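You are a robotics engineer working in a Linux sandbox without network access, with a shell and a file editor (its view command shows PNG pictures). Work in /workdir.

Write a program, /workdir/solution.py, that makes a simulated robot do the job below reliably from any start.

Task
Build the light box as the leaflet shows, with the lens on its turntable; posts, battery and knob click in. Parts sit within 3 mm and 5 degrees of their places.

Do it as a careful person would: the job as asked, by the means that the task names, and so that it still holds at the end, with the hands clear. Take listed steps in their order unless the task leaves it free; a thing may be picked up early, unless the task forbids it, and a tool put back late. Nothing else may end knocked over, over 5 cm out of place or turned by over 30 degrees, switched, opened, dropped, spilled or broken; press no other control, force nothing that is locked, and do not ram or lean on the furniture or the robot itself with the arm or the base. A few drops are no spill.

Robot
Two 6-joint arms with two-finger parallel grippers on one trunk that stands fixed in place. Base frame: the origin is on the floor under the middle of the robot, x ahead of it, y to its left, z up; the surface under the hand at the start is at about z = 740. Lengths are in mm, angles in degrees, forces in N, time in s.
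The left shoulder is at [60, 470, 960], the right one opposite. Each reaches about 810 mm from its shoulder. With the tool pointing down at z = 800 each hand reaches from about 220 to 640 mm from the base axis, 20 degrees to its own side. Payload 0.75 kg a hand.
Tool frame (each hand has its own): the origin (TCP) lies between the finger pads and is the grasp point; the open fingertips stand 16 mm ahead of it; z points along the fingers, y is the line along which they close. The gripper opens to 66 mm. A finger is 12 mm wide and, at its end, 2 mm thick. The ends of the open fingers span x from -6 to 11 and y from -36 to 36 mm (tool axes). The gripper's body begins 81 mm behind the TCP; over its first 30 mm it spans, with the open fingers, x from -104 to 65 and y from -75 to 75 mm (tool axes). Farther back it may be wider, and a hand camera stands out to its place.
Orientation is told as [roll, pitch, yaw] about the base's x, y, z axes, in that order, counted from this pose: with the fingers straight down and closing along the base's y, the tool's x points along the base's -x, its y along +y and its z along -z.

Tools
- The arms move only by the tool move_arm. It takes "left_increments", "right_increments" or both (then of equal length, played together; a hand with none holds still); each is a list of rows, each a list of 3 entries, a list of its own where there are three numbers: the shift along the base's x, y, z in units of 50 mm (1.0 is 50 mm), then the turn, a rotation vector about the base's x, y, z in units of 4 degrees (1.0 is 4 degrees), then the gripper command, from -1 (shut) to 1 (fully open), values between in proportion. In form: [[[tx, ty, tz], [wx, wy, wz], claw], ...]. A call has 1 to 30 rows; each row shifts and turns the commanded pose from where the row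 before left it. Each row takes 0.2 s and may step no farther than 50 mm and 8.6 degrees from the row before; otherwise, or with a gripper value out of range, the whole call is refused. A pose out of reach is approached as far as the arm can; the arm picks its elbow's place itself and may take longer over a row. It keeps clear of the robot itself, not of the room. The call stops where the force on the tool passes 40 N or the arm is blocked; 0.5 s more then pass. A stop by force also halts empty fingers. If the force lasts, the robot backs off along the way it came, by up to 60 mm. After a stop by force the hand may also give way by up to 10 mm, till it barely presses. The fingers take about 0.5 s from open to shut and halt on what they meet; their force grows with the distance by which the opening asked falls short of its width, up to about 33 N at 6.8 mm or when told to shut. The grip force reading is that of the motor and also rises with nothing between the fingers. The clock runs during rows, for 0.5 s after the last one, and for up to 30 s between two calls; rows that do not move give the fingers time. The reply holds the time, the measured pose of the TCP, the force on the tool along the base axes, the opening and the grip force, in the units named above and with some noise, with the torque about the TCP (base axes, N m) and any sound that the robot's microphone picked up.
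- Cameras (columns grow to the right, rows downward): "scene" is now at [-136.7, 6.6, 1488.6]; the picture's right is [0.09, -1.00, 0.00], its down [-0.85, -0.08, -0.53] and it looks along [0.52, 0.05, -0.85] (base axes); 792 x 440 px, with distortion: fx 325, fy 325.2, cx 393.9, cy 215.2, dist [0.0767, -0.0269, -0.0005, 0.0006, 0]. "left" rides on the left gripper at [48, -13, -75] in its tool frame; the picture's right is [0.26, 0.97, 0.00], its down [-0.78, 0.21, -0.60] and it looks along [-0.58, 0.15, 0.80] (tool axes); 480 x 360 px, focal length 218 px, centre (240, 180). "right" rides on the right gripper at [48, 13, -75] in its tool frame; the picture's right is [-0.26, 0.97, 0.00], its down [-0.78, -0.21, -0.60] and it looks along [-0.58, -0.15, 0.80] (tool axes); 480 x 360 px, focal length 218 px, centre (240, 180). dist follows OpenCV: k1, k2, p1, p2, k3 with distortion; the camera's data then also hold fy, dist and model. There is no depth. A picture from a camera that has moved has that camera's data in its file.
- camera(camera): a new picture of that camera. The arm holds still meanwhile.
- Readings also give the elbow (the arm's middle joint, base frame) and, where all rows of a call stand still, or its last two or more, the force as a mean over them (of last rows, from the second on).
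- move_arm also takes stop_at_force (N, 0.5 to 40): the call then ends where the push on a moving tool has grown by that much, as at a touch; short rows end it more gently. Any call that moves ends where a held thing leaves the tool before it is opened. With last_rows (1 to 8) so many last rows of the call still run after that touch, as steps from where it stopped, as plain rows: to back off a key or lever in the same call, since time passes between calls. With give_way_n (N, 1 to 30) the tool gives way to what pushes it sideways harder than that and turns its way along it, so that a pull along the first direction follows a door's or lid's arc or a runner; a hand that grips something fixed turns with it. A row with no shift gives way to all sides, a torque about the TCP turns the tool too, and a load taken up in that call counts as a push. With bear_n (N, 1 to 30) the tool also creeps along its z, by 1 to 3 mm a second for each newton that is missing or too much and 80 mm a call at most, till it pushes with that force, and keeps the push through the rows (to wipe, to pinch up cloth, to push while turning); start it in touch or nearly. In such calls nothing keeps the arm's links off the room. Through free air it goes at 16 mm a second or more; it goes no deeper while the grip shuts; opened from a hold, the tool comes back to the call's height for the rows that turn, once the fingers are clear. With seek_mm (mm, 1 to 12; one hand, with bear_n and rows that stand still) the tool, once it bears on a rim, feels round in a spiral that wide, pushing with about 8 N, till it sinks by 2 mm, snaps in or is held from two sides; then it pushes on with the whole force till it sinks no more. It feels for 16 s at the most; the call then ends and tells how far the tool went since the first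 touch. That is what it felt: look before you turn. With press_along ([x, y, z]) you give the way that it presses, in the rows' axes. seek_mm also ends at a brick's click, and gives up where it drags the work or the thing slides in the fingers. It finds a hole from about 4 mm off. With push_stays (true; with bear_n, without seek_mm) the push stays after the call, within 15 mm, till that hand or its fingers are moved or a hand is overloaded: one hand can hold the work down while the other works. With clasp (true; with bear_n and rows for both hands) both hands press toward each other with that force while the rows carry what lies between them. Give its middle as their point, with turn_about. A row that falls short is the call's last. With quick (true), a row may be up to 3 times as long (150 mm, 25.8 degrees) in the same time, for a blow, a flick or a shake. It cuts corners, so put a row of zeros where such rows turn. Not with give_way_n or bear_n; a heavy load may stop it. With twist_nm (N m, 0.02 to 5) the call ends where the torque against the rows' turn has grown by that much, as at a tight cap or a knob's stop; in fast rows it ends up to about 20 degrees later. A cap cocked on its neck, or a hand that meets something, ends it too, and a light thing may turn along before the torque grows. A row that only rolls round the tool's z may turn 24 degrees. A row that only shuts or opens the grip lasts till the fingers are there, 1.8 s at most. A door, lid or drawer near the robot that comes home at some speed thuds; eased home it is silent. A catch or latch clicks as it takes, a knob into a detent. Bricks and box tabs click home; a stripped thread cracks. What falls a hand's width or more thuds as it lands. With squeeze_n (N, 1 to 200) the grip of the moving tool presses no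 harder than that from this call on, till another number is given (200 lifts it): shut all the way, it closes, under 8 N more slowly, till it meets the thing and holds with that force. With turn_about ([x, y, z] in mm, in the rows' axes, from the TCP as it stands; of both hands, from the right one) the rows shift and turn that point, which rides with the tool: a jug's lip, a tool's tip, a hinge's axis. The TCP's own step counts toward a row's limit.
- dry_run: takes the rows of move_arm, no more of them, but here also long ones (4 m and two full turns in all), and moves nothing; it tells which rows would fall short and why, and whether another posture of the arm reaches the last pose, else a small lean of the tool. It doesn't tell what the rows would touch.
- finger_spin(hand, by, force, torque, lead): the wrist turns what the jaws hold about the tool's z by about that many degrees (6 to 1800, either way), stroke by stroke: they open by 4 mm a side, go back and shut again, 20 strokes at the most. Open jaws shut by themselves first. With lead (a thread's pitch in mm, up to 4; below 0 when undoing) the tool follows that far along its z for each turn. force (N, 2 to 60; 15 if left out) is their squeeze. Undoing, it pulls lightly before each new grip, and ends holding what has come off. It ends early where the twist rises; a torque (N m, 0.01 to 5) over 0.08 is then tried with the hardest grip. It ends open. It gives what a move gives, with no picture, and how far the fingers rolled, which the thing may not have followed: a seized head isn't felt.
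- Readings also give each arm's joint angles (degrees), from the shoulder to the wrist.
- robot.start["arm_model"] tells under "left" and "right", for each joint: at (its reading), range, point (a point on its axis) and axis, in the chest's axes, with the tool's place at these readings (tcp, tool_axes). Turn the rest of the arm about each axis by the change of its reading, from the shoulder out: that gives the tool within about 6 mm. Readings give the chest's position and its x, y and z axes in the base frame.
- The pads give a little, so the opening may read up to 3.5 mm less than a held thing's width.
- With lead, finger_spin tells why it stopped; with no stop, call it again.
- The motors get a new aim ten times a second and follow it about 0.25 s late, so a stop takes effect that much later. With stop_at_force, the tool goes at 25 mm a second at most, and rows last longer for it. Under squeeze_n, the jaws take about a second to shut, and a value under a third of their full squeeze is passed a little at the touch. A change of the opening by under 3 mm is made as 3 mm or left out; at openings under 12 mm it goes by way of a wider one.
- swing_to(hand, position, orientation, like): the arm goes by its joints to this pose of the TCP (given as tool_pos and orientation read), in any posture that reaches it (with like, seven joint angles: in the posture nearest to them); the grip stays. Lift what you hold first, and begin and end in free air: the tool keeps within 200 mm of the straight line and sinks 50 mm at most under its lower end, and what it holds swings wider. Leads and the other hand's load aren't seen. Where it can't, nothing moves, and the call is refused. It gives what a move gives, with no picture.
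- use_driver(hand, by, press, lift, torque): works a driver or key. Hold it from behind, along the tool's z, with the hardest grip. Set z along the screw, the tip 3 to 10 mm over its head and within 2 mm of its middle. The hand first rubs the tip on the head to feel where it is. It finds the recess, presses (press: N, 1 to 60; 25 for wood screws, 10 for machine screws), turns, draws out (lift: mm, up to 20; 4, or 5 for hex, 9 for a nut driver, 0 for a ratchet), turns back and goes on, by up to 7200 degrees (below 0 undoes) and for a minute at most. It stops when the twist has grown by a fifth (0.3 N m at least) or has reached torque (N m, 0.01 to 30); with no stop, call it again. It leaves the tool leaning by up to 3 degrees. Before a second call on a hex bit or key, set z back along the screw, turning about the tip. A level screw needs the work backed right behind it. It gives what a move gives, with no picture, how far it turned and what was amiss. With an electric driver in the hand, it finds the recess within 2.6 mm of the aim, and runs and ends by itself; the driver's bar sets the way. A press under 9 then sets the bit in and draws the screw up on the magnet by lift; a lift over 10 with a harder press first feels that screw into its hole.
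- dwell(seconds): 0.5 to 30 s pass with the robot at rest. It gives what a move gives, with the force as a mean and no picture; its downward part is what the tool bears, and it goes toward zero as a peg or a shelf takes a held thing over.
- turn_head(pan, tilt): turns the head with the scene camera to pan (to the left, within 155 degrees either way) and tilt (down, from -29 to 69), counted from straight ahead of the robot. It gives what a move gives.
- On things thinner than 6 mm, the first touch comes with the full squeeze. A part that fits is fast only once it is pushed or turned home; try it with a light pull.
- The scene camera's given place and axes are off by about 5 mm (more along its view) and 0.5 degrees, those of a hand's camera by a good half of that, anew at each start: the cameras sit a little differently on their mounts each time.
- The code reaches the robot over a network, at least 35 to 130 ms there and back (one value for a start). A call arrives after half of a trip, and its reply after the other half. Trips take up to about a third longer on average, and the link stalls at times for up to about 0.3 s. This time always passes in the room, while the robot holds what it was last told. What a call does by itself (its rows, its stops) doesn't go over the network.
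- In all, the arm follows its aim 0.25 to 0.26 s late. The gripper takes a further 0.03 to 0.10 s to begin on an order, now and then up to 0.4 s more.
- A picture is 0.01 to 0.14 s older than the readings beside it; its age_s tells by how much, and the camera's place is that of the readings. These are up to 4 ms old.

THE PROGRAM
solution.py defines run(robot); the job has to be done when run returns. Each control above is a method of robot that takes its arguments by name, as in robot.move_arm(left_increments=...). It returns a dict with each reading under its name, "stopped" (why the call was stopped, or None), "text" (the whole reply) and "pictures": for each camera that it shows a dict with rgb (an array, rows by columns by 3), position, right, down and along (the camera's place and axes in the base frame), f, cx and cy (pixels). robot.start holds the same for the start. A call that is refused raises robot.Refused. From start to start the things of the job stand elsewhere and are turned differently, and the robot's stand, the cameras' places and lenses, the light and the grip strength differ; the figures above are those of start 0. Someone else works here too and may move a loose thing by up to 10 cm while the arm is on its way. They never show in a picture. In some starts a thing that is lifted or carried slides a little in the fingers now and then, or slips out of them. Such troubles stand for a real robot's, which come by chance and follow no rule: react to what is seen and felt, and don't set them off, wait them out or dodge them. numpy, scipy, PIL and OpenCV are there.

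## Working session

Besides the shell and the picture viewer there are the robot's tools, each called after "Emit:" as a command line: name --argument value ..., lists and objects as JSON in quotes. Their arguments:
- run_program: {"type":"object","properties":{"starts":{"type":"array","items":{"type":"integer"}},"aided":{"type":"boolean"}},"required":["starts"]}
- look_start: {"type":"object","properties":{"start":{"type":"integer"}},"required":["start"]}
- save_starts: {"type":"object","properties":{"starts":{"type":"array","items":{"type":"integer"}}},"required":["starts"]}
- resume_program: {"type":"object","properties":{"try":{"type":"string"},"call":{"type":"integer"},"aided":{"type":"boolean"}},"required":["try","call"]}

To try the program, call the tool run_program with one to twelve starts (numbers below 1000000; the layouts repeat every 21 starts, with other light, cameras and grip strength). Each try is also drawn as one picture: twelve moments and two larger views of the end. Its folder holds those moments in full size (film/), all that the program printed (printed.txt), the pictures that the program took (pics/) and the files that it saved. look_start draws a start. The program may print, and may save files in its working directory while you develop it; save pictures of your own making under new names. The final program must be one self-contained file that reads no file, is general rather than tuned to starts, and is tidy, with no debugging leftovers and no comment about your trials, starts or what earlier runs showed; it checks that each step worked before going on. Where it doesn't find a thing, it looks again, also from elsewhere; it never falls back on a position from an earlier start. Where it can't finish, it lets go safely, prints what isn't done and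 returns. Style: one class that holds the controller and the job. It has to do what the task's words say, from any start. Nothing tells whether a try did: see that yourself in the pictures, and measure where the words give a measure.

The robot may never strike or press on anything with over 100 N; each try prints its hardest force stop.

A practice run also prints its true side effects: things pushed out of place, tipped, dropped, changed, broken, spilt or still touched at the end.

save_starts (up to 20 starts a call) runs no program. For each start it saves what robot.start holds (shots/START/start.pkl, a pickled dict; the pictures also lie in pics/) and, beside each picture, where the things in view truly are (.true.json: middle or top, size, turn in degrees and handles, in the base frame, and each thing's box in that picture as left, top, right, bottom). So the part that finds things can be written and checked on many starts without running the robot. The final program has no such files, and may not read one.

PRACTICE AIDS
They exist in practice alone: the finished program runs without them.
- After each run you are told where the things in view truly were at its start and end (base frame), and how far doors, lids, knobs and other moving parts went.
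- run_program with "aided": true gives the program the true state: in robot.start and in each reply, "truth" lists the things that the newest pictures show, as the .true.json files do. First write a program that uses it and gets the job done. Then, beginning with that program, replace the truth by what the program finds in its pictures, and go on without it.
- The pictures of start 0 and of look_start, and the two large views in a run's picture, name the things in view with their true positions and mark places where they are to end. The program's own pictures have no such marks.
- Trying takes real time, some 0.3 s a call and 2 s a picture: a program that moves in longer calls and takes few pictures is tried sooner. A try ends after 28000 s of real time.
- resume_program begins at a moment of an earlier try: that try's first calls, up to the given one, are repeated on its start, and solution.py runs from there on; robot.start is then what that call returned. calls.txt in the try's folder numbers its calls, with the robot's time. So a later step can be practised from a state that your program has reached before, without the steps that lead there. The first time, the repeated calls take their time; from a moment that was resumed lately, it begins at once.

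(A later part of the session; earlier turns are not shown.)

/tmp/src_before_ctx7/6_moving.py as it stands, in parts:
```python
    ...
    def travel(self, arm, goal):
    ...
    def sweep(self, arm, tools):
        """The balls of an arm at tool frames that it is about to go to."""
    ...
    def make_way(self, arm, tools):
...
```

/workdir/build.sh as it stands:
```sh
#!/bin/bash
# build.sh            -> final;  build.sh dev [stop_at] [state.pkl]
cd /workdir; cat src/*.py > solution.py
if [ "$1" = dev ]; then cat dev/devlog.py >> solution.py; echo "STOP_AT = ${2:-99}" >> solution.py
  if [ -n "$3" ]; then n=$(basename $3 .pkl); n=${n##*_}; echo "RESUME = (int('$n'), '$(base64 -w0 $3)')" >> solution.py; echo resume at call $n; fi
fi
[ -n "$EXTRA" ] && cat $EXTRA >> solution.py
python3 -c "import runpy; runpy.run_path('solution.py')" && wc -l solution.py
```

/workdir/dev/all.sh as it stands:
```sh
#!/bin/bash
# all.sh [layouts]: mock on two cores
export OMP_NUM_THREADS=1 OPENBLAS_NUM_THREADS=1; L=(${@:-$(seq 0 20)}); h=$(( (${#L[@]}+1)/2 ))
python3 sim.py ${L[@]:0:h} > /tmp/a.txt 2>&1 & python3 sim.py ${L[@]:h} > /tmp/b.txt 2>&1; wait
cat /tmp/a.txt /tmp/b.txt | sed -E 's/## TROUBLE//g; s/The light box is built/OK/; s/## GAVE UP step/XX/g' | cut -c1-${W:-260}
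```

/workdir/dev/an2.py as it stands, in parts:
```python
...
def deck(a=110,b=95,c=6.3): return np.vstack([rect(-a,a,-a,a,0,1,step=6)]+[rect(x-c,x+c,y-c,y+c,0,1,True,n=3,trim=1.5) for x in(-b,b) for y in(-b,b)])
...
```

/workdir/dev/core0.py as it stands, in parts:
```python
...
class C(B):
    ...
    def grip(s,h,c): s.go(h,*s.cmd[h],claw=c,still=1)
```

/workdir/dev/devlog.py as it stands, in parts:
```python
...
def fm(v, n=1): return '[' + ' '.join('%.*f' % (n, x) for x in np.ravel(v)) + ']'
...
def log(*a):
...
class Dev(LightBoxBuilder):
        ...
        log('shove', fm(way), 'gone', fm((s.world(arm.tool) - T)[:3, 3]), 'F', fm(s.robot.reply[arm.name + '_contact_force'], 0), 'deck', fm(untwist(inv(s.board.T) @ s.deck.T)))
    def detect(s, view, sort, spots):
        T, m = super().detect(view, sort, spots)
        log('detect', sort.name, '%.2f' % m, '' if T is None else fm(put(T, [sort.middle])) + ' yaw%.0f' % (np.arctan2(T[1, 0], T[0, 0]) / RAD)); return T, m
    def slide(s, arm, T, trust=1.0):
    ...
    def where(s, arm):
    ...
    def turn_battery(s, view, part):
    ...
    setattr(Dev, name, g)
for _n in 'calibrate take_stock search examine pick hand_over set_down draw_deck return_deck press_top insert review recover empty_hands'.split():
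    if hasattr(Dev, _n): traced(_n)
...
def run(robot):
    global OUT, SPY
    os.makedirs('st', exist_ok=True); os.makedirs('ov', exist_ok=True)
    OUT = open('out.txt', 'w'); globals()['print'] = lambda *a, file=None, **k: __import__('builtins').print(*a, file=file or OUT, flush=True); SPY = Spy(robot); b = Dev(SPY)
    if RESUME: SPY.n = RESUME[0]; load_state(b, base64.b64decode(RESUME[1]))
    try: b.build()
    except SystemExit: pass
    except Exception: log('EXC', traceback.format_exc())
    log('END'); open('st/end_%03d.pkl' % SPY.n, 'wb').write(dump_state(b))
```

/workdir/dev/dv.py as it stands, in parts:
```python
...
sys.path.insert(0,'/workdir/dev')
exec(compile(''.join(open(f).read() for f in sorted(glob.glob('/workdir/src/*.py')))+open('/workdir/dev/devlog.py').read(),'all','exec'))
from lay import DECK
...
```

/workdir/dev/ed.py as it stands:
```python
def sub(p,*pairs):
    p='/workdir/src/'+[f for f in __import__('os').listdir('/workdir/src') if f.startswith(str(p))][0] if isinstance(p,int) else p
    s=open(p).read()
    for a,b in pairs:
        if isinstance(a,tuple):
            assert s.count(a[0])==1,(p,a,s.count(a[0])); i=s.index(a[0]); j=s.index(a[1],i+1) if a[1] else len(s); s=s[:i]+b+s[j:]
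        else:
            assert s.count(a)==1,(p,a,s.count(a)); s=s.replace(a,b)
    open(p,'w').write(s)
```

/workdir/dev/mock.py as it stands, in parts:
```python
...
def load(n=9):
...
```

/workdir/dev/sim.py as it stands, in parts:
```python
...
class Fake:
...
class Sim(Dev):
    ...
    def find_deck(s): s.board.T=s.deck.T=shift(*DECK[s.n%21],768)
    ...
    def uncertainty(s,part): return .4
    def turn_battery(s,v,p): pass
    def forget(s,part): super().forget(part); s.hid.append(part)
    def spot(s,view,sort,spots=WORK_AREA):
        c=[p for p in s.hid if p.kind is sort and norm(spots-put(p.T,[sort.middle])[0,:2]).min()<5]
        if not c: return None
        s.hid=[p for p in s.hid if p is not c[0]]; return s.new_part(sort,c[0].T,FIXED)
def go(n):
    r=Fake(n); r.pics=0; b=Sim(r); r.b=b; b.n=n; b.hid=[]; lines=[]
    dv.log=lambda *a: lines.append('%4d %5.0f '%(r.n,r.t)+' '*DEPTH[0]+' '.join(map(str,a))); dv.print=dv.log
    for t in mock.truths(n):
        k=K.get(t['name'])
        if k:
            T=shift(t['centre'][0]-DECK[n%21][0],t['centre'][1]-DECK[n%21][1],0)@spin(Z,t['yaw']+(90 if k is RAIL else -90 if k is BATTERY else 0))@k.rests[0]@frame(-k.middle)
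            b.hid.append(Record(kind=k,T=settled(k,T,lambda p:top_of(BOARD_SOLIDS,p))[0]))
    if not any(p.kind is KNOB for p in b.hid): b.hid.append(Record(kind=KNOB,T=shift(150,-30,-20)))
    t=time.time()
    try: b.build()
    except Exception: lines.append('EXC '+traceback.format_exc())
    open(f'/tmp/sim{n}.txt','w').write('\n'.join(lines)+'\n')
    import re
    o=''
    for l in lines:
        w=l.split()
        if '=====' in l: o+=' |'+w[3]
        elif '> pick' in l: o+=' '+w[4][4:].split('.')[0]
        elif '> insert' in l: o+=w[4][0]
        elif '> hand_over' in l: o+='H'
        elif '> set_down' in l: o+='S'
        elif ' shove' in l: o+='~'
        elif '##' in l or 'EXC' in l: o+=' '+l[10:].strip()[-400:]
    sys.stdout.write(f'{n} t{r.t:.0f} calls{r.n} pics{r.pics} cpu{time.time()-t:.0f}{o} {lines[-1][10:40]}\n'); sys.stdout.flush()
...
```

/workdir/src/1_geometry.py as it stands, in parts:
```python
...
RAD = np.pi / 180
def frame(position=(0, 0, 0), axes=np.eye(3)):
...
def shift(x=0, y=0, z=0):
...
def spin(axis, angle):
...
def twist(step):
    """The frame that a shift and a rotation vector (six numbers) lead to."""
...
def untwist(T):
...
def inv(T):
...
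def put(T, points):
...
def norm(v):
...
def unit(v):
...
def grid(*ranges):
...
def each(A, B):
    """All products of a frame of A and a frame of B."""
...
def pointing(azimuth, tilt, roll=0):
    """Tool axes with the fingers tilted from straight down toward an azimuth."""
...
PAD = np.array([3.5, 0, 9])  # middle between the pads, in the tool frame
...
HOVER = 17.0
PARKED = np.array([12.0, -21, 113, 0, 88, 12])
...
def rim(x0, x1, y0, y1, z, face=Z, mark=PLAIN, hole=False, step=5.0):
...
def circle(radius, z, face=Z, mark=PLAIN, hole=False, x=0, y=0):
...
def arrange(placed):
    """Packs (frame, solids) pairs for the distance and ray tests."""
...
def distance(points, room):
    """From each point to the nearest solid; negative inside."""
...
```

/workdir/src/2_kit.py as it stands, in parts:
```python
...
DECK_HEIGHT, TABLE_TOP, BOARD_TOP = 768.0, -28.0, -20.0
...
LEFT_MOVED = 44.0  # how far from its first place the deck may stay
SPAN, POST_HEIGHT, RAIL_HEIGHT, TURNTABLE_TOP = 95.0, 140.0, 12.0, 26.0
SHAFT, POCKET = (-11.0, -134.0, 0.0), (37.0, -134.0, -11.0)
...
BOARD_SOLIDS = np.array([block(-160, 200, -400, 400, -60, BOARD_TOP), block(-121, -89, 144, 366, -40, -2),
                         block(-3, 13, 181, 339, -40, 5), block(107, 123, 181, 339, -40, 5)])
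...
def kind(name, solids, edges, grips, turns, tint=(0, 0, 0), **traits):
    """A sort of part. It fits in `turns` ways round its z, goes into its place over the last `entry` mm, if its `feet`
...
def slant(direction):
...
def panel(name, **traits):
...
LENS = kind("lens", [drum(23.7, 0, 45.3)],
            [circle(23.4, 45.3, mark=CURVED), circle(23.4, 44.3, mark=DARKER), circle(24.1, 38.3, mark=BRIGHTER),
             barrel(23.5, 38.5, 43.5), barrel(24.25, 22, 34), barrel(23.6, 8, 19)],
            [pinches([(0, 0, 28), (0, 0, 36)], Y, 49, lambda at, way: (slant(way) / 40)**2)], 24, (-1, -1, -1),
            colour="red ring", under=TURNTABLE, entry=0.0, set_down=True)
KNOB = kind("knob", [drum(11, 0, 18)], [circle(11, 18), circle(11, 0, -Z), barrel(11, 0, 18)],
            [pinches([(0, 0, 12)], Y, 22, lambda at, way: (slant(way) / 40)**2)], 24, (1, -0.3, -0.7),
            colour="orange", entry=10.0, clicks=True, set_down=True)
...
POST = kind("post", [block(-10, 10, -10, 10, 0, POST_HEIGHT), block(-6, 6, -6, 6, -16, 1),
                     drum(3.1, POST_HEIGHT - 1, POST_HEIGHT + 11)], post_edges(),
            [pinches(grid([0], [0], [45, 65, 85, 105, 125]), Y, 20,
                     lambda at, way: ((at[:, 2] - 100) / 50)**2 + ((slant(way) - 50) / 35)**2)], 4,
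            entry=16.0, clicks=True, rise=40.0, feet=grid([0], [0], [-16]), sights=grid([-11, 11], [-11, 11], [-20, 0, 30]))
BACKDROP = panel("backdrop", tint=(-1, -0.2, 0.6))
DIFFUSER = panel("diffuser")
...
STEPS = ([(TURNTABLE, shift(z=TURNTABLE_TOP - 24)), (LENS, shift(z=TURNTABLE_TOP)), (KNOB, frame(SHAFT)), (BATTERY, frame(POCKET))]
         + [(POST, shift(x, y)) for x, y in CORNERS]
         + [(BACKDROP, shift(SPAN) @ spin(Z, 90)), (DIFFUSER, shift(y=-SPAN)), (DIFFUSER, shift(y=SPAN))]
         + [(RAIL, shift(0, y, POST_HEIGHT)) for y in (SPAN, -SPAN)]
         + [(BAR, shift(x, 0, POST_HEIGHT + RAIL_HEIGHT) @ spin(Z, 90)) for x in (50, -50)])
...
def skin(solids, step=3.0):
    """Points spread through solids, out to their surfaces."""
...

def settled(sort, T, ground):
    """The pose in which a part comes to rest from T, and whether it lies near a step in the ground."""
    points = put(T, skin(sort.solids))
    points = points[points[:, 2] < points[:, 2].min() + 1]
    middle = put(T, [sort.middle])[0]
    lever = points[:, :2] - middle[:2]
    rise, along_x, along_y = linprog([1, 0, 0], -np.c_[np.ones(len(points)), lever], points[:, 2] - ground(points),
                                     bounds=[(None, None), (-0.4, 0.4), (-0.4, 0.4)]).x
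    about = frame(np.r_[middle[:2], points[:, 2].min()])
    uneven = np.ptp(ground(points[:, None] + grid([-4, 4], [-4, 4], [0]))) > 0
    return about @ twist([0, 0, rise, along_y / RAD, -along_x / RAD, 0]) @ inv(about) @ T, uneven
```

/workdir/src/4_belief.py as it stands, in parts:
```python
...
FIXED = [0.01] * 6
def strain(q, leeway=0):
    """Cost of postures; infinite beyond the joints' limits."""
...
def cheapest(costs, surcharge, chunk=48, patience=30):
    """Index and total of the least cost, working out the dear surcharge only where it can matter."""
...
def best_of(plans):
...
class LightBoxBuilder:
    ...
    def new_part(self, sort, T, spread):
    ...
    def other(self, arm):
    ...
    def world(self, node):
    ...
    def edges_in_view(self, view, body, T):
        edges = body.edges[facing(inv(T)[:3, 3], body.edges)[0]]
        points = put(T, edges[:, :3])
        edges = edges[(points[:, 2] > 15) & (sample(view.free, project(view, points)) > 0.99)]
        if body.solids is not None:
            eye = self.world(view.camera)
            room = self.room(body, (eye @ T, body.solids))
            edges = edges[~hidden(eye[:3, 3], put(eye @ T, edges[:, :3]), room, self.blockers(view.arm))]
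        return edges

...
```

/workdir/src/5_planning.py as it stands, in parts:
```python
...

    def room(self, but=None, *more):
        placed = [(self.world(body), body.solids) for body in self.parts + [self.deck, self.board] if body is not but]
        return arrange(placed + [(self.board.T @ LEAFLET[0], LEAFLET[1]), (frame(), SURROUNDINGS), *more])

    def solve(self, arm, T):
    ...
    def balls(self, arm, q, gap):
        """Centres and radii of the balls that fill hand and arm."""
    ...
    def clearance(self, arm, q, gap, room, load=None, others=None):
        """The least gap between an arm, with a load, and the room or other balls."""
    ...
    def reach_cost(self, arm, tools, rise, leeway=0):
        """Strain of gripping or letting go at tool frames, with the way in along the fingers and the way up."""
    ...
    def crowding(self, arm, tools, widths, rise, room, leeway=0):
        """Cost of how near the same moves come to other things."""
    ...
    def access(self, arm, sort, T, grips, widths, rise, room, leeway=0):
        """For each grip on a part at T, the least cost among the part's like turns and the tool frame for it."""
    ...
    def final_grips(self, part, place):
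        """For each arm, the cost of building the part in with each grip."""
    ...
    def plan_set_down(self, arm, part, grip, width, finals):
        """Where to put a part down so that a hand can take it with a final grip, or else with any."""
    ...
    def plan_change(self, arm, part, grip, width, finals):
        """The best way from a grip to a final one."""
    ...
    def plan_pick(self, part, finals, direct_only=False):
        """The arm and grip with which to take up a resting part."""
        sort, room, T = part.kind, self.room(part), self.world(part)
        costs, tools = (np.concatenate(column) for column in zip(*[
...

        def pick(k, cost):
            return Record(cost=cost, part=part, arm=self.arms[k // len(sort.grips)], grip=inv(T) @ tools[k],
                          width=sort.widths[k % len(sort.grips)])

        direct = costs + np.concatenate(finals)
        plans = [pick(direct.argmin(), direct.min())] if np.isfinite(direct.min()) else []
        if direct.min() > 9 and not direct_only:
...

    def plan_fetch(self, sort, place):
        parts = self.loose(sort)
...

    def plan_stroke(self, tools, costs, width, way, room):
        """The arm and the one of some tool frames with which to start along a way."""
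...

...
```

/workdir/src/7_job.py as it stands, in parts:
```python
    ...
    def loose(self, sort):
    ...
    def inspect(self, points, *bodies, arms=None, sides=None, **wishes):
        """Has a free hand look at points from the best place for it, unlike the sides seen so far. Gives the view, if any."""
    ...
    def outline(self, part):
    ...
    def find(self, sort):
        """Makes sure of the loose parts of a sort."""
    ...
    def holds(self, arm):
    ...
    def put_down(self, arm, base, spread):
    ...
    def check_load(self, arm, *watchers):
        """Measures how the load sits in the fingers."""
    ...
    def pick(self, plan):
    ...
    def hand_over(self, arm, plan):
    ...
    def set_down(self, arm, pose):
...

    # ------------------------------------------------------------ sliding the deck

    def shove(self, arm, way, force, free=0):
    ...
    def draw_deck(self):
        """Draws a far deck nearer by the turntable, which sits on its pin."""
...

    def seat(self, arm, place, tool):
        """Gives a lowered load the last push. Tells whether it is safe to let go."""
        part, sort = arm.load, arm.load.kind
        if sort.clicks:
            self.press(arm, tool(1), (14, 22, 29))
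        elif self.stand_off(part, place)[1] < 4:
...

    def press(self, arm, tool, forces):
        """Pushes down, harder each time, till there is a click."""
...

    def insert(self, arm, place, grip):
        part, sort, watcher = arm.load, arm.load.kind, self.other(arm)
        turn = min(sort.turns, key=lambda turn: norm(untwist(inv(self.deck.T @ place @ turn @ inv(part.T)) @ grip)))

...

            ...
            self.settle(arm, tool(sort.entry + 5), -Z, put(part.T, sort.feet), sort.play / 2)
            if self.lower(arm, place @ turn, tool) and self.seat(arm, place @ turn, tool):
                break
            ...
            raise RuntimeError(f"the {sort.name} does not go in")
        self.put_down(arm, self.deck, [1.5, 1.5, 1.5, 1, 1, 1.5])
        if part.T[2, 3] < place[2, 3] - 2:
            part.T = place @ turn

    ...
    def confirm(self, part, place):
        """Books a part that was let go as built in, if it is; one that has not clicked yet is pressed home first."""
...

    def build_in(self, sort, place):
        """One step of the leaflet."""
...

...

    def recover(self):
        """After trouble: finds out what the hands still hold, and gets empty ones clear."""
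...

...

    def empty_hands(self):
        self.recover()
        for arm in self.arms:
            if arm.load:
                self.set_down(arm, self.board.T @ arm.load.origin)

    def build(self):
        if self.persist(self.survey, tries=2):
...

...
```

View /tmp/s.png

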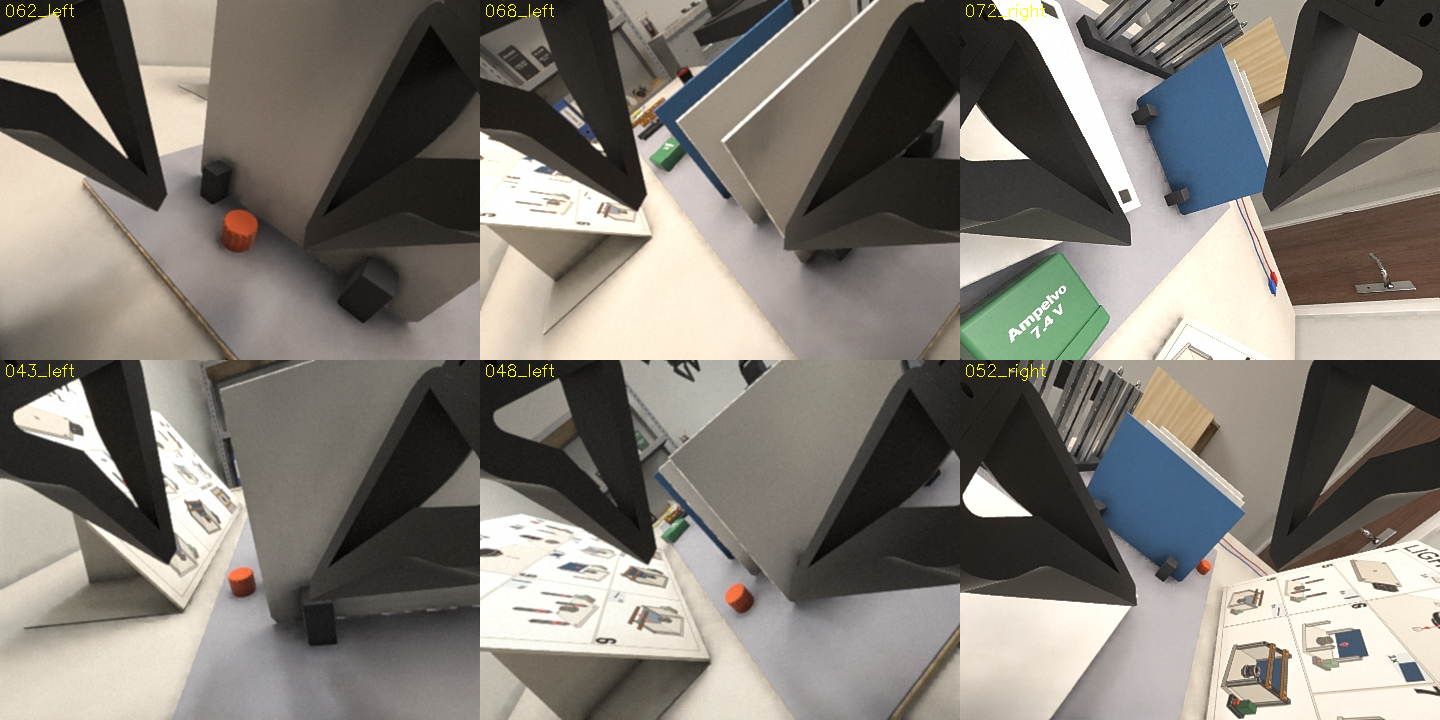

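```bash
cd /workdir
cd dev; python3 - <<'E'
from ed import sub
sub(2,
("grid([0], [0], [45, 65, 85, 105, 125])","grid([0], [0], [45, 65, 85, 105, 120, 132])"),
("""BACKDROP = panel(""","""# Held like this, a post hangs from the fingers as a stick with which to push things.
STICK_GRIPS = ((put(POST.grips, [PAD])[:, 0, 2] > 130) & (np.abs(slant(POST.grips[:, :3, 2]) - 49) < 5)
               & (POST.grips[:, 2, 0] < 0))
BACKDROP = panel("""),
("""def settled(sort, T, ground):""",'''def pushed(half, rounding, rods, friction=0.5, gyration=32.0):
    """The poses that a block with rounded corners goes through as upright rods push it, each along its own
    row of points. Points are complex numbers in the block's first frame."""
    place, turn, poses = np.zeros(len(rods), complex), np.zeros(len(rods)), []
    for rod, way in zip(rods.T[1:], np.diff(rods).T):
        rod, way = np.exp(-1j * turn) * [rod - place, way]
        touch = np.clip(rod.real, -half[0], half[0]) + 1j * np.clip(rod.imag, -half[1], half[1])
        inward = np.exp(1j * np.angle(touch - rod))
        way, lever = way / inward, 1j * touch / inward
        force = way - lever * (lever.conj() * way).real / (gyration**2 + np.abs(lever)**2)
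        force = 1 + 1j * np.clip(force.imag / np.maximum(force.real, 1e-3), -friction, friction)
        turning = (lever.conj() * force).real / gyration**2
        amount = np.maximum(rounding - np.abs(touch - rod), 0) / (1 + turning * lever.real)
        place, turn = place + amount * force * inward * np.exp(1j * turn), turn + amount * turning
        poses.append(shift(place.real, place.imag) @ spin(Z, turn / RAD))
    return np.stack(poses, 1)


def settled(sort, T, ground):'''))
sub(4,("room = self.room(body, (eye @ T, body.solids))","room = self.room(body, more=[(eye @ T, body.solids)])"))
sub(5,
(("    def room(self, but=None, *more):","        return arrange(placed"),
'''    def room(self, *but, more=()):
        bodies = [body for body in self.parts + [self.deck, self.board] if not any(body is other for other in but)]
        placed = [(self.world(body), body.solids) for body in bodies]
'''),
("""        def pick(k, cost):
            return Record(cost=cost, part=part, arm=self.arms[k // len(sort.grips)], grip=inv(T) @ tools[k],
                          width=sort.widths[k % len(sort.grips)])
""","""        def pick(k, cost, direct=False):
            return Record(cost=cost, part=part, arm=self.arms[k // len(sort.grips)], grip=inv(T) @ tools[k],
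                          width=sort.widths[k % len(sort.grips)], direct=direct)
"""),
("plans = [pick(direct.argmin(), direct.min())]","plans = [pick(direct.argmin(), direct.min(), True)]"),
(("    def plan_fetch(self, sort, place):","    def plan_stroke("),
'''    def plan_fetch(self, parts, finals):
        plan = best_of(self.plan_pick(part, finals, direct_only=True) for part in parts)
        return plan if plan and plan.cost < 9 else best_of([plan] + [self.plan_pick(part, finals) for part in parts[:2]])

    def footing(self, part):
        """The level frame on the board under a lying part, y along its width, and the part's sizes from there."""
        x, y, _ = put(part.T, [part.kind.middle])[0]
        foot = shift(x, y, BOARD_TOP) @ spin(Z, 90 + np.arctan2(part.T[1, 0], part.T[0, 0]) / RAD)
        return foot, np.abs(put(inv(foot) @ part.T, skin(part.solids[:1]))).max(0)

    def plan_harbour(self, part, room):
        """The nearest footing on which a hand can take a part, and how to tell how far off other footings are."""
        def remoteness(a, b):
            step = inv(a) @ b
            turn = np.arccos(np.clip(np.abs(step[..., 0, 0]), 0, 1)) / RAD
            return np.hypot(norm(step[..., :2, 3]), turn * (part.solids[0, 6] == 0))

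        foot, size = self.footing(part)
        choices = grid(np.arange(20, 171, 15), np.arange(-300, 361, 15), np.arange(-90, 90, 15))
        feet = shift(*choices[:, :2].T, BOARD_TOP) @ spin(Z, choices[:, 2])
        feet = feet[distance(put(self.board.T @ feet, rim(-size[0], size[0], -size[1], size[1], 15, step=15)[:, :3]), room).min(1) > 12]
        tools = self.board.T @ each(feet, shift(z=0.65 * size[2]) @ pointing(0, [22.5, 37.5, 45, 52.5]) @ frame(-PAD))
        plans = []
        for arm in self.arms:
            costs = np.repeat(remoteness(foot, feet), 4) / 25 + self.reach_cost(arm, tools, part.kind.rise)
            best, cost = cheapest(costs, lambda k: self.crowding(
                arm, tools[k], np.full(len(k), 2 * size[1]), part.kind.rise, room, -1.5), 96, 60)
            plans += [] if best is None else [Record(cost=cost, foot=feet[best // 4])]
        goal = best_of(plans)
        return goal and (lambda feet: remoteness(feet, goal.foot))

    def plan_push(self, arm, part):
        """The stroke of a held post that brings a lying part nearest to where a hand can take it, if any does."""
        stick, room, (foot, size) = arm.load, self.room(part, arm.load), self.footing(part)
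        remoteness = self.plan_harbour(part, room)
        if remoteness is None:
            return None
        half, rounding, asides = (((0, 0), size[0] + 6, [0]) if part.solids[0, 6] else (size, 11.5, np.arange(-36, 37, 6)))
        azimuth, aside = grid(np.arange(0, 360, 7.5), asides).T
        lines = spin(Z, azimuth) @ shift(y=aside)
        ahead = put(lines, grid(np.arange(-90, 1), [0], [0]))[..., :2]
        backs = 91 - (norm(np.maximum(np.abs(ahead) - half, 0)) < rounding + 9).argmax(1)
        rods = (lines @ shift(-backs))[:, None] @ shift(np.arange(0, 100, 3))
        feet = foot @ pushed(half, rounding, rods[..., 0, 3] + 1j * rods[..., 1, 3])
        around = circle(size[0], 6) if part.solids[0, 6] else rim(-size[0], size[0], -size[1], size[1], 6, step=12)
        gaps = distance(put(self.board.T @ feet, around[:, :3]), room).min(-1)
        inside = (BOARD_SOLIDS[0, 3:5] - np.abs(feet[..., :2, 3] - BOARD_SOLIDS[0, :2])).min(-1)
        free = (gaps > np.minimum(gaps[:, :1] - 0.7, 4)) & (inside > np.minimum(inside[:, :1] - 0.7, 18))
        gains = np.where(np.cumprod(free, 1) & (backs < 91)[:, None], remoteness(foot) - remoteness(feet), -1)
        stops = (gains - 0.25 * np.arange(gains.shape[1])).argmax(1)
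        gains, which = gains[np.arange(len(stops)), stops], np.arange(len(stops))
        turns = POST.turns if part.solids[0, 6] else spin(Z, np.arange(0, 360, 22.5))
        starts, ends = (each(self.board.T @ foot @ rod @ shift(z=STICK_HEIGHT), turns) for rod in (rods[:, 0], rods[which, stops + 1]))
        tools = np.array([shift(z=STICK_LIFT) @ starts, starts, (starts + ends) / 2, ends, shift(z=STICK_LIFT) @ ends])
        q = self.solve(arm, tools @ inv(stick.T))
        costs = np.repeat(np.where(gains > 5, -gains / 5, np.inf), len(turns)) + strain(q).max(0)

        def crowded(k):
            gap = self.clearance(arm, q[:, k], arm.gap, room, stick).min(0)
            return np.where(gap > 1, 5 / np.abs(gap), np.inf)

        best, _ = cheapest(costs, crowded, 96, 60)
        if best is None:
            return None
        line, back = best // len(turns), inv(self.world(part))
        return Record(start=back @ starts[best], end=back @ ends[best], outcome=inv(part.T) @ feet[line, stops[line]] @ inv(foot) @ part.T)

'''))
sub(2,("SPAN, POST_HEIGHT,","STICK_HEIGHT, STICK_LIFT = 21.0, 34.0  # of a pushing post's foot over the board, and between strokes\nSPAN, POST_HEIGHT,"))
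sub(7,
("    # ------------------------------------------------------------ sliding the deck\n",
'''    def change_grip(self, arm, finals):
        part = arm.load
        plan = self.plan_change(arm, part, inv(part.T), arm.width, finals)
        if plan is None:
            raise RuntimeError(f"no way to take the {part.name} as it must be held")
        if plan.taker:
            self.hand_over(arm, plan)
        else:
            self.set_down(arm, plan.pose)

    def take(self, parts, finals):
        """Takes up one of some parts. Gives the plan by which it did, or None if they are out of reach."""
        plan = self.plan_fetch(parts, finals)
        if plan:
            self.pick(plan)
        return plan

    # ------------------------------------------------------------ pushing far parts nearer

    def within_reach(self, part, stick):
        sort, T, room = part.kind, self.world(part), self.room(part, stick)
        return min(self.access(arm, sort, T, sort.grips, sort.widths, sort.rise, room, -1)[0].min() for arm in self.arms) < 6

    def push(self, arm, part, plan):
        """One stroke with the post that a hand holds."""
        def tool(pose, height):
            return shift(z=height) @ self.world(part) @ pose @ inv(stick.T)

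        stick = arm.load
        tools = [tool(pose, height) for pose in (plan.start, plan.end) for height in (0, STICK_LIFT)]
        self.make_way(arm, tools)
        self.travel(arm, self.solve(arm, tools[1]))
        self.check_load(arm)
        self.inspect(np.vstack([self.outline(part)[:30], put(self.world(stick), POST.sights)]), part, stick,
                     arms=[self.other(arm)], others=self.sweep(arm, tools), nearest=170)
        self.slide(arm, tool(plan.start, 20), 0.8)
        self.slide(arm, tool(plan.start, 0), 0.5)
        part.sure = False
        self.slide(arm, tool(plan.end, 0), 0)
        self.slide(arm, tool(plan.end @ frame(5 * unit((inv(plan.end) @ plan.start)[:3, 3])), STICK_LIFT))
        part.T = part.T @ plan.outcome

    def rake(self, sort):
        """Pushes a part that no hand can take to where one can. A post serves as a stick and goes back to its rack."""
        arm = self.arms[int(self.world(self.loose(sort)[0])[1, 3] < -10)]
        finals = [np.where(STICK_GRIPS & (other is arm), 0, np.inf) for other in self.arms]
        if sort.set_down and self.loose(POST):
            self.find(POST)
            plan = self.take(self.loose(POST), finals)
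            if plan and not plan.direct:
                self.change_grip(plan.arm, finals)
        if arm.load is None:
            raise RuntimeError(f"the {sort.name} is out of reach")
        for stroke in range(16):
            self.find(sort)
            part = self.loose(sort)[0]
            plan = None if stroke and self.within_reach(part, arm.load) else self.plan_push(arm, part)
            if plan is None:
                break
            self.push(arm, part, plan)
        self.put_back()

    # ------------------------------------------------------------ sliding the deck
'''),
(("    def build_in(self, sort, place):","    def recover(self):"),
'''    def holder(self):
        return next((arm for arm in self.arms if arm.load), None)

    def deliver(self, place, home=True):
        """Puts the load into a place if the grip allows it, and tells so; else changes the grip."""
        arm = self.holder()
        part, sort = arm.load, arm.load.kind
        cost, tool = self.access(arm, sort, self.deck.T @ place, inv(part.T)[None], arm.width, sort.entry + HOVER,
                                 self.room(part), leeway=2)
        if cost[0] < 12:
            self.insert(arm, place, tool[0], home)
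        else:
            self.change_grip(arm, self.final_grips(part, place))
        return cost[0] < 12

    def put_back(self):
        """Returns a load to where it was taken from."""
        for _ in range(3):
            arm = self.holder()
            if arm and arm.load.kind.colour:
                self.set_down(arm, self.board.T @ arm.load.origin)
            elif arm:
                self.deliver(inv(self.deck.T) @ self.board.T @ arm.load.origin, home=False)

    def step(self, sort, place):
        """One step of the leaflet."""
        if self.holder() and self.holder().load.kind is not sort:
            self.put_back()
        if sort is LENS and not self.holder():
            self.draw_deck()
        for _ in range(6):
            if self.holder():
                part = self.holder().load
                if self.deliver(place):
                    return self.confirm(part, place)
            else:
                self.find(sort)
                parts = self.loose(sort)
                parts = [part for part in parts if norm((self.world(part) - self.deck.T @ place)[:2, 3]) < 25] or parts
                if not self.take(parts, self.final_grips(parts[0], place)):
                    self.rake(sort)
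        raise RuntimeError(f"the {sort.name} can't be brought to its place")

'''),
(("    def empty_hands(self):","    def build(self):"),
'''    def empty_hands(self):
        self.recover()
        self.put_back()

'''),
("def insert(self, arm, place, grip):\n","def insert(self, arm, place, grip, home):\n        \"\"\"Lowers a load into a place, which is its home or else its rack, and lets go.\"\"\"\n"),
("self.seat(arm, place @ turn, tool)","self.seat(arm, place @ turn, tool, home)"),
("def seat(self, arm, place, tool):","def seat(self, arm, place, tool, home):"),
("        if sort.clicks:\n            self.press(arm, tool(1)","        if sort.clicks and home:\n            self.press(arm, tool(1)"),
("""        self.put_down(arm, self.deck, [1.5, 1.5, 1.5, 1, 1, 1.5])
        if part.T[2, 3] < place[2, 3] - 2:
""","""        self.put_down(arm, self.deck if home else self.board, [1.5, 1.5, 1.5, 1, 1, 1.5])
        if not home:
            part.T = part.origin
        elif part.T[2, 3] < place[2, 3] - 2:
"""))
sub('/workdir/dev/devlog.py',("set_down draw_deck","set_down rake put_back draw_deck"),
("    def detect(s,","""    def push(s, arm, part, plan):
        def pose(): f = s.footing(part)[0]; return fm([f[0, 3], f[1, 3], (np.arctan2(f[1, 0], f[0, 0]) / RAD + 90) % 180 - 90], 0)
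        a, b = (put(part.T @ T, [[0, 0, 0]])[0, :2] for T in (plan.start, plan.end)); log('> push', arm.name, part.name, 'at', pose(), 'stick', fm(a, 0), fm(b, 0))
        super().push(arm, part, plan); log('  expected', pose())
    def detect(s,"""))
sub('/workdir/dev/sim.py',
("Record(kind=KNOB,T=shift(150,-30,-20))","Record(kind=KNOB,T=shift(*{4:(77,350),10:(175,272),19:(177,286)}[n%21],-20))"),
("    def turn_battery(s,v,p): pass\n","""    def turn_battery(s,v,p): pass
    def push(s,arm,part,plan):
        a=s.footing(part)[0]; super().push(arm,part,plan); b=s.footing(part)[0]; st=untwist(inv(a)@b)
        n=s.random.normal(size=6)*[.06*norm(st[:2]),.06*norm(st[:2]),0,0,0,.25*abs(st[5])+.15*norm(st[:2])]
        T=b@twist(n)@inv(b)@part.T
        if distance(put(s.board.T@shift(z=3)@T,skin(part.solids)),s.room(part,arm.load)).min()>0: part.T=T
"""),
("        elif ' shove' in l","        elif '> push' in l: o+='*'\n        elif '> rake' in l: o+=' R'\n        elif ' shove' in l"),
("    t=time.time()\n","    t=time.time(); dv.STOP_AT=int(os.environ.get('STOP',99))\n"),
("    except Exception:","    except SystemExit: pass\n    except Exception:"))
E
cd ..; ./build.sh dev; cd dev; time STOP=4 ./all.sh
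```

```text
2185 solution.py
0 t193 calls81 pics36 cpu7 |0 1r |1 0r |2 2r |3 R 1 ~~~~~~^^
  File "all", line 2019, in build
  File "all", line 2019, in <genexpr>
  File "all", line 2138, in persist
  File "all", line 1987, in persist
  File "all", line 2155, in step
  File "all", line 1966, in step
  File "all", line 2167, in g
  File "all", line 1715, in rake
  File "all", line 1206, in plan_push
ValueError: operands could not be broadcast together with shapes (624,91,2) (3,) ack (most recent call last):
 
1 t377 calls163 pics65 cpu14 |0 1l |1~~ 0r |2 R 1**l 8S 2r |3 8S 4r  MEASURED battery [0.0 3.5 0.0
2 t397 calls163 pics64 cpu14 |0 1r |1~~ 0r |2 R 1*l R 0***r 3r |3 R 0 ~~~~~~^^
  File "all", line 2019, in build
  File "all", line 2019, in <genexpr>
  File "all", line 2138, in persist
  File "all", line 1987, in persist
  File "all", line 2155, in step
  File "all", line 1966, in step
  File "all", line 2167, in g
  File "all", line 1715, in rake
  File "all", line 1206, in plan_push
ValueError: operands could not be broadcast together with shapes (624,91,2) (3,) ack (most recent call last):
 
3 t239 calls111 pics49 cpu6 |0 1r |1~~ 0r |2 3r |3 8S 3r  MEASURED battery [0.0 3.5 0.0
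4 t210 calls91 pics40 cpu5 |0 1l |1~~ 1r |2 4l |3 R 1 ~~~~~~^^
  File "all", line 2019, in build
  File "all", line 2019, in <genexpr>
  File "all", line 2138, in persist
  File "all", line 1987, in persist
  File "all", line 2155, in step
  File "all", line 1966, in step
  File "all", line 2167, in g
  File "all", line 1715, in rake
  File "all", line 1206, in plan_push
ValueError: operands could not be broadcast together with shapes (624,91,2) (3,) ack (most recent call last):
 
5 t205 calls89 pics41 cpu5 |0 1r |1 1r |2 3l |3 3r  MEASURED battery [0.0 3.5 0.0
6 t872 calls613 pics213 cpu50 |0 1r |1~~ 0r |2 R 0r R 0r R 0r R 0r R 0r R 0r |2 R 0r R 0r R 0r R 0r R 0r R 0r |2 R 0r R 0r R 0r R 0r R 0r R 0r |2 R 0r R 0r R 0r R 0r R 0r R 0r |2 R 0r R 0r R 0r R 0r R 0r R 0r XX |3 R 1 ~~~~~~^^
  File "all", line 2019, in build
  File "all", line 2019, in <genexpr>
  File "all", line 2138, in persist
  File "all", line 1987, in persist
  File "all", line 2155, in step
  File "all", line 1966, in step
  File "all", line 2167, in g
  File "all", line 1715, in rake
  File "all", line 1206, in plan_push
ValueError: operands could not be broadcast together with shapes (624,91,2) (3,) ack (most recent call last):
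 
7 t940 calls644 pics226 cpu51 |0 1r |1~~~ 1r |2 R 1*l R 1l R 1l R 1l R 1l R 1l |2 R 1l R 1l R 1l R 1l R 1l R 1l |2 R 1l R 1l R 1l R 1l R 1l R 1l |2 R 1l R 1l R 1l R 1l R 1l R 1l |2 R 1l R 1l R 1l R 1l R 1l R 1l XX |3 13S 3r  MEASURED battery [0.0 3.5 0.0
8 t314 calls136 pics57 cpu14 |0 0r |1 0r |2 R 1**l 4r |3 14S 4r  MEASURED battery [0.0 3.5 0.0
9 t323 calls138 pics56 cpu17 |0 1r |1~~ 0r |2 R 1*  the knob can't be made out |2l 8S 2r |3 R 1 ~~~~~~^^
  File "all", line 2019, in build
  File "all", line 2019, in <genexpr>
  File "all", line 2138, in persist
  File "all", line 1987, in persist
  File "all", line 2155, in step
  File "all", line 1966, in step
  File "all", line 2167, in g
  File "all", line 1715, in rake
  File "all", line 1206, in plan_push
ValueError: operands could not be broadcast together with shapes (624,91,2) (3,) ack (most recent call last):
 
10 t340 calls148 pics62 cpu15 |0 1r |1~~~ 0r |2 R 1*  the knob can't be made out |2l 8S 2r |3 3r  MEASURED battery [0.0 3.5 0.0
11 t244 calls110 pics49 cpu7 |0 1r |1~~ 0r |2 3r |3 8S 3r  MEASURED battery [0.0 3.5 0.0
12 t192 calls87 pics41 cpu5 |0 0r |1 0r |2 2r |3 3r  MEASURED battery [0.0 3.5 0.0
13 t275 calls120 pics49 cpu8 |0 1r |1~~ 0r |2 R 1*l 6r |3 R 1 ~~~~~~^^
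  File "all", line 2019, in build
  File "all", line 2019, in <genexpr>
  File "all", line 2138, in persist
  File "all", line 1987, in persist
  File "all", line 2155, in step
  File "all", line 1966, in step
  File "all", line 2167, in g
  File "all", line 1715, in rake
  File "all", line 1206, in plan_push
ValueError: operands could not be broadcast together with shapes (624,91,2) (3,) ack (most recent call last):
 
14 t879 calls619 pics217 cpu30 |0 1r |1~~~ 0r |2 R 1*l R 1l R 1l R 1l R 1l R 1l |2 R 1l R 1l R 1l R 1l R 1l R 1l |2 R 1l R 1l R 1l R 1l R 1l R 1l |2 R 1l R 1l R 1l R 1l R 1l R 1l |2 R 1l R 1l R 1l R 1l R 1l R 1l XX |3 R 1 ~~~~~~^^
  File "all", line 2019, in build
  File "all", line 2019, in <genexpr>
  File "all", line 2138, in persist
  File "all", line 1987, in persist
  File "all", line 2155, in step
  File "all", line 1966, in step
  File "all", line 2167, in g
  File "all", line 1715, in rake
  File "all", line 1206, in plan_push
ValueError: operands could not be broadcast together with shapes (624,91,2) (3,) ack (most recent call last):
 
15 t342 calls148 pics61 cpu9 |0 1r |1~~ 0r |2 R 1**l 5r |3 13S 4r  MEASURED battery [0.0 3.5 0.0
16 t883 calls620 pics217 cpu39 |0 1r |1~~~ 0r |2 R 1*l R 1l R 1l R 1l R 1l R 1l |2 R 1l R 1l R 1l R 1l R 1l R 1l |2 R 1l R 1l R 1l R 1l R 1l R 1l |2 R 1l R 1l R 1l R 1l R 1l R 1l |2 R 1l R 1l R 1l R 1l R 1l R 1l XX |3 R 3 ~~~~~~^^
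  File "all", line 2019, in build
  File "all", line 2019, in <genexpr>
  File "all", line 2138, in persist
  File "all", line 1987, in persist
  File "all", line 2155, in step
  File "all", line 1966, in step
  File "all", line 2167, in g
  File "all", line 1715, in rake
  File "all", line 1206, in plan_push
ValueError: operands could not be broadcast together with shapes (624,91,2) (3,) ack (most recent call last):
 
17 t203 calls98 pics45 cpu11 |0 0r |1 0r |2 4r |3 7S 4r  MEASURED battery [0.0 3.5 0.0
18 t258 calls109 pics45 cpu14 |0 1r |1 0r |2 R 0*r 4r |3 R 1 ~~~~~~^^
  File "all", line 2019, in build
  File "all", line 2019, in <genexpr>
  File "all", line 2138, in persist
  File "all", line 1987, in persist
  File "all", line 2155, in step
  File "all", line 1966, in step
  File "all", line 2167, in g
  File "all", line 1715, in rake
  File "all", line 1206, in plan_push
ValueError: operands could not be broadcast together with shapes (624,91,2) (3,) ack (most recent call last):
 
19 t329 calls141 pics57 cpu14 |0 2r |1~~~ 0r |2 R 1*  the knob can't be made out |2l 8S 2r |3 R 0 ~~~~~~^^
  File "all", line 2019, in build
  File "all", line 2019, in <genexpr>
  File "all", line 2138, in persist
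  File "all", line 1987, in persist
  File "all", line 2155, in step
  File "all", line 1966, in step
  File "all", line 2167, in g
  File "all", line 1715, in rake
  File "all", line 1206, in plan_push
ValueError: operands could not be broadcast together with shapes (624,91,2) (3,) ack (most recent call last):
 
20 t236 calls101 pics45 cpu8 |0 1r |1~~ 0r |2 3r |3 3r  MEASURED battery [0.0 3.5 0.0
real	3m19.381s
user	5m30.047s
sys	0m12.551s
```

```bash
cd /workdir/dev; python3 - <<'E'
from ed import sub
sub(5,("else (size, 11.5,","else (size[:2], 11.5,"))
sub('/workdir/dev/sim.py',("o+=' '+l[10:].strip()[-400:]","o+=' '+l[10:].strip()[-120:].replace('\\n',' ')"))
E
for n in 6 7 14 9; do grep -v "fit\|slide\|creep\|gap\|way \|uncert" /tmp/sim$n.txt | sed -n '/===== 2/,$p' | head -14 | cut -c1-140; echo; done
cat > /tmp/k.py <<'E'
import sys; sys.path.insert(0,'/workdir/dev')
from sim import *
def setup(n,draw,things):
    r=Fake(n); r.pics=0; b=Sim(r); r.b=b; b.n=n; b.hid=[]; b.find_deck(); b.deck.T=shift(-draw)@b.board.T
    for a in b.arms: a.read=a.aim=a.order=PARKED.copy()
    for k,p in STEPS[:2]: x=b.new_part(k,p,FIXED); x.parent=b.deck; x.place=p
    return b,[b.new_part(k,T,FIXED) for k,T in things]
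if __name__=='__main__':
  for n,draw,xy in ((6,38,(184,35)),(16,70,(120,50)),(16,70,(147,107)),(16,70,(90,30))):
    b,(p,)=setup(n,draw,[(KNOB,shift(*xy,-20))])
    f=b.final_grips(p,STEPS[2][1]); room=b.room(p)
    way=KNOB.grips[:,:3,2]; sl=slant(way)*np.sign(-KNOB.grips[:,2,0])
    print(n,xy,'finals',[{int(s):round(c,1) for s,c in zip(sl,ff) if np.isfinite(c)} for ff in f])
    for a in b.arms:
        c,t=b.access(a,KNOB,b.world(p),KNOB.grips,KNOB.widths,25,room); print(a.name,{int(s):round(x,1) for s,x in zip(sl,c) if np.isfinite(x)})
        for k in np.flatnonzero(np.isfinite(c))[:3]:
            g=inv(b.world(p))@t[k]; x=b.plan_set_down(a,p,g,22,f); print('  set',x and round(x.cost,1))
E
OMP_NUM_THREADS=1 python3 /tmp/k.py 2>&1 | sed 's/np.float64//g' | cut -c1-260
```

```text
  58   134 ===== 2 knob deck [455.9 -115.0 768.0 0.0 0.0 0.0]
  58   134 > examine knob
  60   140 > rake knob
  60   140  > pick  cost0.7 pad[0 -0 132] way[0.00 0.71 -0.71]
  68   159  > put_back
  68   159   > insert right
  81   185 > rake knob
  81   185  > pick  cost0.7 pad[0 -0 132] way[0.00 0.71 -0.71]
  87   193  > put_back
  87   193   > insert right
  99   208 > rake knob
  99   208  > pick  cost0.7 pad[0 -0 132] way[0.00 0.71 -0.71]
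 105   216  > put_back
 105   216   > insert right

  61   139 ===== 2 knob deck [476.0 -15.0 768.0 0.0 0.0 0.0]
  61   139 > examine knob
  63   149 > rake knob
  63   149  > pick  cost1.0 pad[-0 -0 132] way[-0.00 -0.71 -0.71]
  71   166  > push left knob at [164 166 -66] stick [179 187] [121 107]
  78   186    expected [111 93 -66]
  78   186  > examine knob
  79   188  > put_back
  79   188   > insert left
  92   215 > rake knob
  92   215  > pick  cost1.0 pad[-0 -0 132] way[-0.00 -0.71 -0.71]
  98   223  > put_back
  98   223   > insert left
 110   237 > rake knob

  61   137 ===== 2 knob deck [476.0 -15.0 768.0 0.0 0.0 0.0]
  61   137 > examine knob
  63   142 > rake knob
  63   142  > pick  cost1.0 pad[-0 -0 132] way[-0.00 -0.71 -0.71]
  70   155  > push left knob at [83 137 -22] stick [86 163] [81 121]
  77   179    expected [79 104 -22]
  77   179  > examine knob
  78   181  > put_back
  78   181   > insert left
  90   204 > rake knob
  90   204  > pick  cost1.0 pad[-0 -0 132] way[-0.00 -0.71 -0.71]
  96   212  > put_back
  96   212   > insert left
 108   227 > rake knob

  60   140 ===== 2 knob deck [455.9 -65.0 768.0 0.0 0.0 0.0]
  60   140 > examine knob
  62   151 > rake knob
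  62   151  > pick  cost1.0 pad[-0 -0 132] way[-0.00 -0.71 -0.71]
  69   163  > push left knob at [179 256 27] stick [181 230] [173 329]
  77   183    expected [172 346 27]
  77   183  > examine knob
  77   183  > search knob
  77   183   > take_stock
  78   188  > examine knob
  78   188  > search knob
  78   188   > take_stock
  78   188  > examine knob
  78   188  ## TROUBLE the knob can't be made out

6 (184, 35) finals [{}, {0: (0.9), -7: (1.0), -14: (1.2), -22: (1.4), -29: (1.7), -37: (2.3), -45: (2.7), -52: (3.4), 67: (4.9), 59: (4.4), 52: (3.9), 45: (3.5), 37: (3.1), 30: (2.6), 22: (2.1), 14: (1.3), 7: (1.1)}]
left {}
right {}
16 (120, 50) finals [{}, {0: (1.0), -7: (1.1), -14: (1.3), -22: (1.8), -29: (2.1), -37: (2.5), -45: (2.8), -52: (3.4), 67: (4.8), 59: (4.3), 52: (3.8), 45: (3.4), 37: (3.0), 30: (2.4), 22: (1.8), 14: (1.3), 7: (1.1)}]
left {}
right {}
16 (147, 107) finals [{}, {0: (1.0), -7: (1.1), -14: (1.3), -22: (1.8), -29: (2.1), -37: (2.5), -45: (2.8), -52: (3.4), 67: (4.8), 59: (4.3), 52: (3.8), 45: (3.4), 37: (3.0), 30: (2.4), 22: (1.8), 14: (1.3), 7: (1.1)}]
left {}
right {}
16 (90, 30) finals [{}, {0: (1.0), -7: (1.1), -14: (1.3), -22: (1.8), -29: (2.1), -37: (2.5), -45: (2.8), -52: (3.4), 67: (4.8), 59: (4.3), 52: (3.8), 45: (3.4), 37: (3.0), 30: (2.4), 22: (1.8), 14: (1.3), 7: (1.1)}]
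left {}
right {}
```

```bash
cd /workdir/dev; cat > /tmp/k2.py <<'E'
from k import *
for n,draw,xy,ai in ((6,38,(184,35),1),(16,70,(120,50),0),(16,70,(90,30),0)):
    b,(p,)=setup(n,draw,[(KNOB,shift(*xy,-20))]); room=b.room(p); a=b.arms[ai]
    P=put(b.world(p),[[0,0,12]])[0]; az0=np.degrees(np.arctan2(P[1]+470*a.side,P[0]-60)); print(n,P,az0)
    for daz in (0,15):
      for tilt in (37.5,45,52.5,60,67.5):
        T=frame(P)@pointing(az0+daz*a.side,tilt)@frame(-PAD); q=b.solve(a,np.array([T,T@shift(z=-45),shift(z=25)@T]))
        c,r=b.balls(a,q[0],38); d=distance(c,room)-r; k=d.argmin()
        print(daz,tilt,fm(q[:,2],0),fm(q[:,4],0),'gap %.1f'%d.min(),k,fm(a.hand[min(k,len(a.hand)-1)]))
E
PYTHONPATH=$PYTHONPATH:/tmp OMP_NUM_THREADS=1 python3 /tmp/k2.py; python3 -c "
import pickle; s=pickle.load(open('/workdir/shots/0/start.pkl','rb')); print([j['range'] for j in s['arm_model']['right']['joints']])" 2>&1 | tail -1
```

```text
6 [674. -80. 760.] 32.42286182613002
0 37.5 [21 48 23] [45 34 46] gap 2.4 2 [8.0 -1.4 15.0 2.1 -1.0]
0 45 [42 61 43] [25 18 26] gap 2.5 2 [8.0 -1.4 15.0 2.1 -1.0]
0 52.5 [52 69 53] [10 4 12] gap 2.5 68 [52.0 13.0 -84.0 18.0 0.0]
0 60 [58 75 60] [3 10 2] gap -1.5 68 [52.0 13.0 -84.0 18.0 0.0]
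0 67.5 [62 79 64] [15 23 14] gap -15.2 68 [52.0 13.0 -84.0 18.0 0.0]
15 37.5 [12 44 12] [52 39 54] gap 2.5 2 [8.0 -1.4 15.0 2.1 -1.0]
15 45 [37 57 39] [31 26 33] gap 2.5 2 [8.0 -1.4 15.0 2.1 -1.0]
15 52.5 [48 66 49] [20 18 21] gap 2.7 3 [8.0 1.4 15.0 2.1 1.0]
15 60 [54 71 56] [17 19 17] gap -1.5 68 [52.0 13.0 -84.0 18.0 0.0]
15 67.5 [58 75 60] [22 28 21] gap -15.2 68 [52.0 13.0 -84.0 18.0 0.0]
16 [660.  35. 760.] -35.942111871382345
0 37.5 [12 38 12] [49 39 52] gap -21.4 78 [0.0 0.0 -200.0 44.0 0.0]
0 45 [30 54 32] [31 22 32] gap -11.8 78 [0.0 0.0 -200.0 44.0 0.0]
0 52.5 [44 64 46] [14 6 16] gap -11.9 77 [0.0 0.0 -200.0 44.0 0.0]
0 60 [51 70 53] [0 7 2] gap -27.9 77 [0.0 0.0 -200.0 44.0 0.0]
0 67.5 [55 74 58] [12 20 10] gap -36.1 77 [0.0 0.0 -200.0 44.0 0.0]
15 37.5 [12 32 12] [52 45 54] gap -19.4 78 [0.0 0.0 -200.0 44.0 0.0]
15 45 [21 50 24] [39 29 40] gap -18.6 78 [0.0 0.0 -200.0 44.0 0.0]
15 52.5 [39 60 41] [24 19 25] gap -24.1 76 [0.0 0.0 -200.0 44.0 0.0]
15 60 [47 66 49] [18 18 18] gap -34.7 75 [0.0 0.0 -200.0 44.0 0.0]
15 67.5 [51 70 53] [20 26 20] gap -44.4 75 [0.0 0.0 -200.0 44.0 0.0]
16 [630.  15. 760.] -38.59846375985028
0 37.5 [14 47 18] [48 35 48] gap -14.7 77 [0.0 0.0 -200.0 44.0 0.0]
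0 45 [41 60 42] [25 19 27] gap -13.2 77 [0.0 0.0 -200.0 44.0 0.0]
0 52.5 [51 69 52] [10 4 12] gap -17.9 77 [0.0 0.0 -200.0 44.0 0.0]
0 60 [57 75 59] [3 10 1] gap -26.7 76 [0.0 0.0 -200.0 44.0 0.0]
0 67.5 [61 78 63] [15 23 13] gap -35.2 68 [52.0 -13.0 -84.0 18.0 0.0]
15 37.5 [12 42 12] [52 40 54] gap -22.4 78 [0.0 0.0 -200.0 44.0 0.0]
15 45 [36 56 37] [32 26 34] gap -5.2 78 [0.0 0.0 -200.0 44.0 0.0]
15 52.5 [47 65 48] [21 18 22] gap -14.3 76 [0.0 0.0 -200.0 44.0 0.0]
15 60 [53 71 55] [17 19 17] gap -27.6 77 [0.0 0.0 -200.0 44.0 0.0]
15 67.5 [57 74 59] [22 27 21] gap -36.4 77 [0.0 0.0 -200.0 44.0 0.0]
KeyError: 'joints'
```

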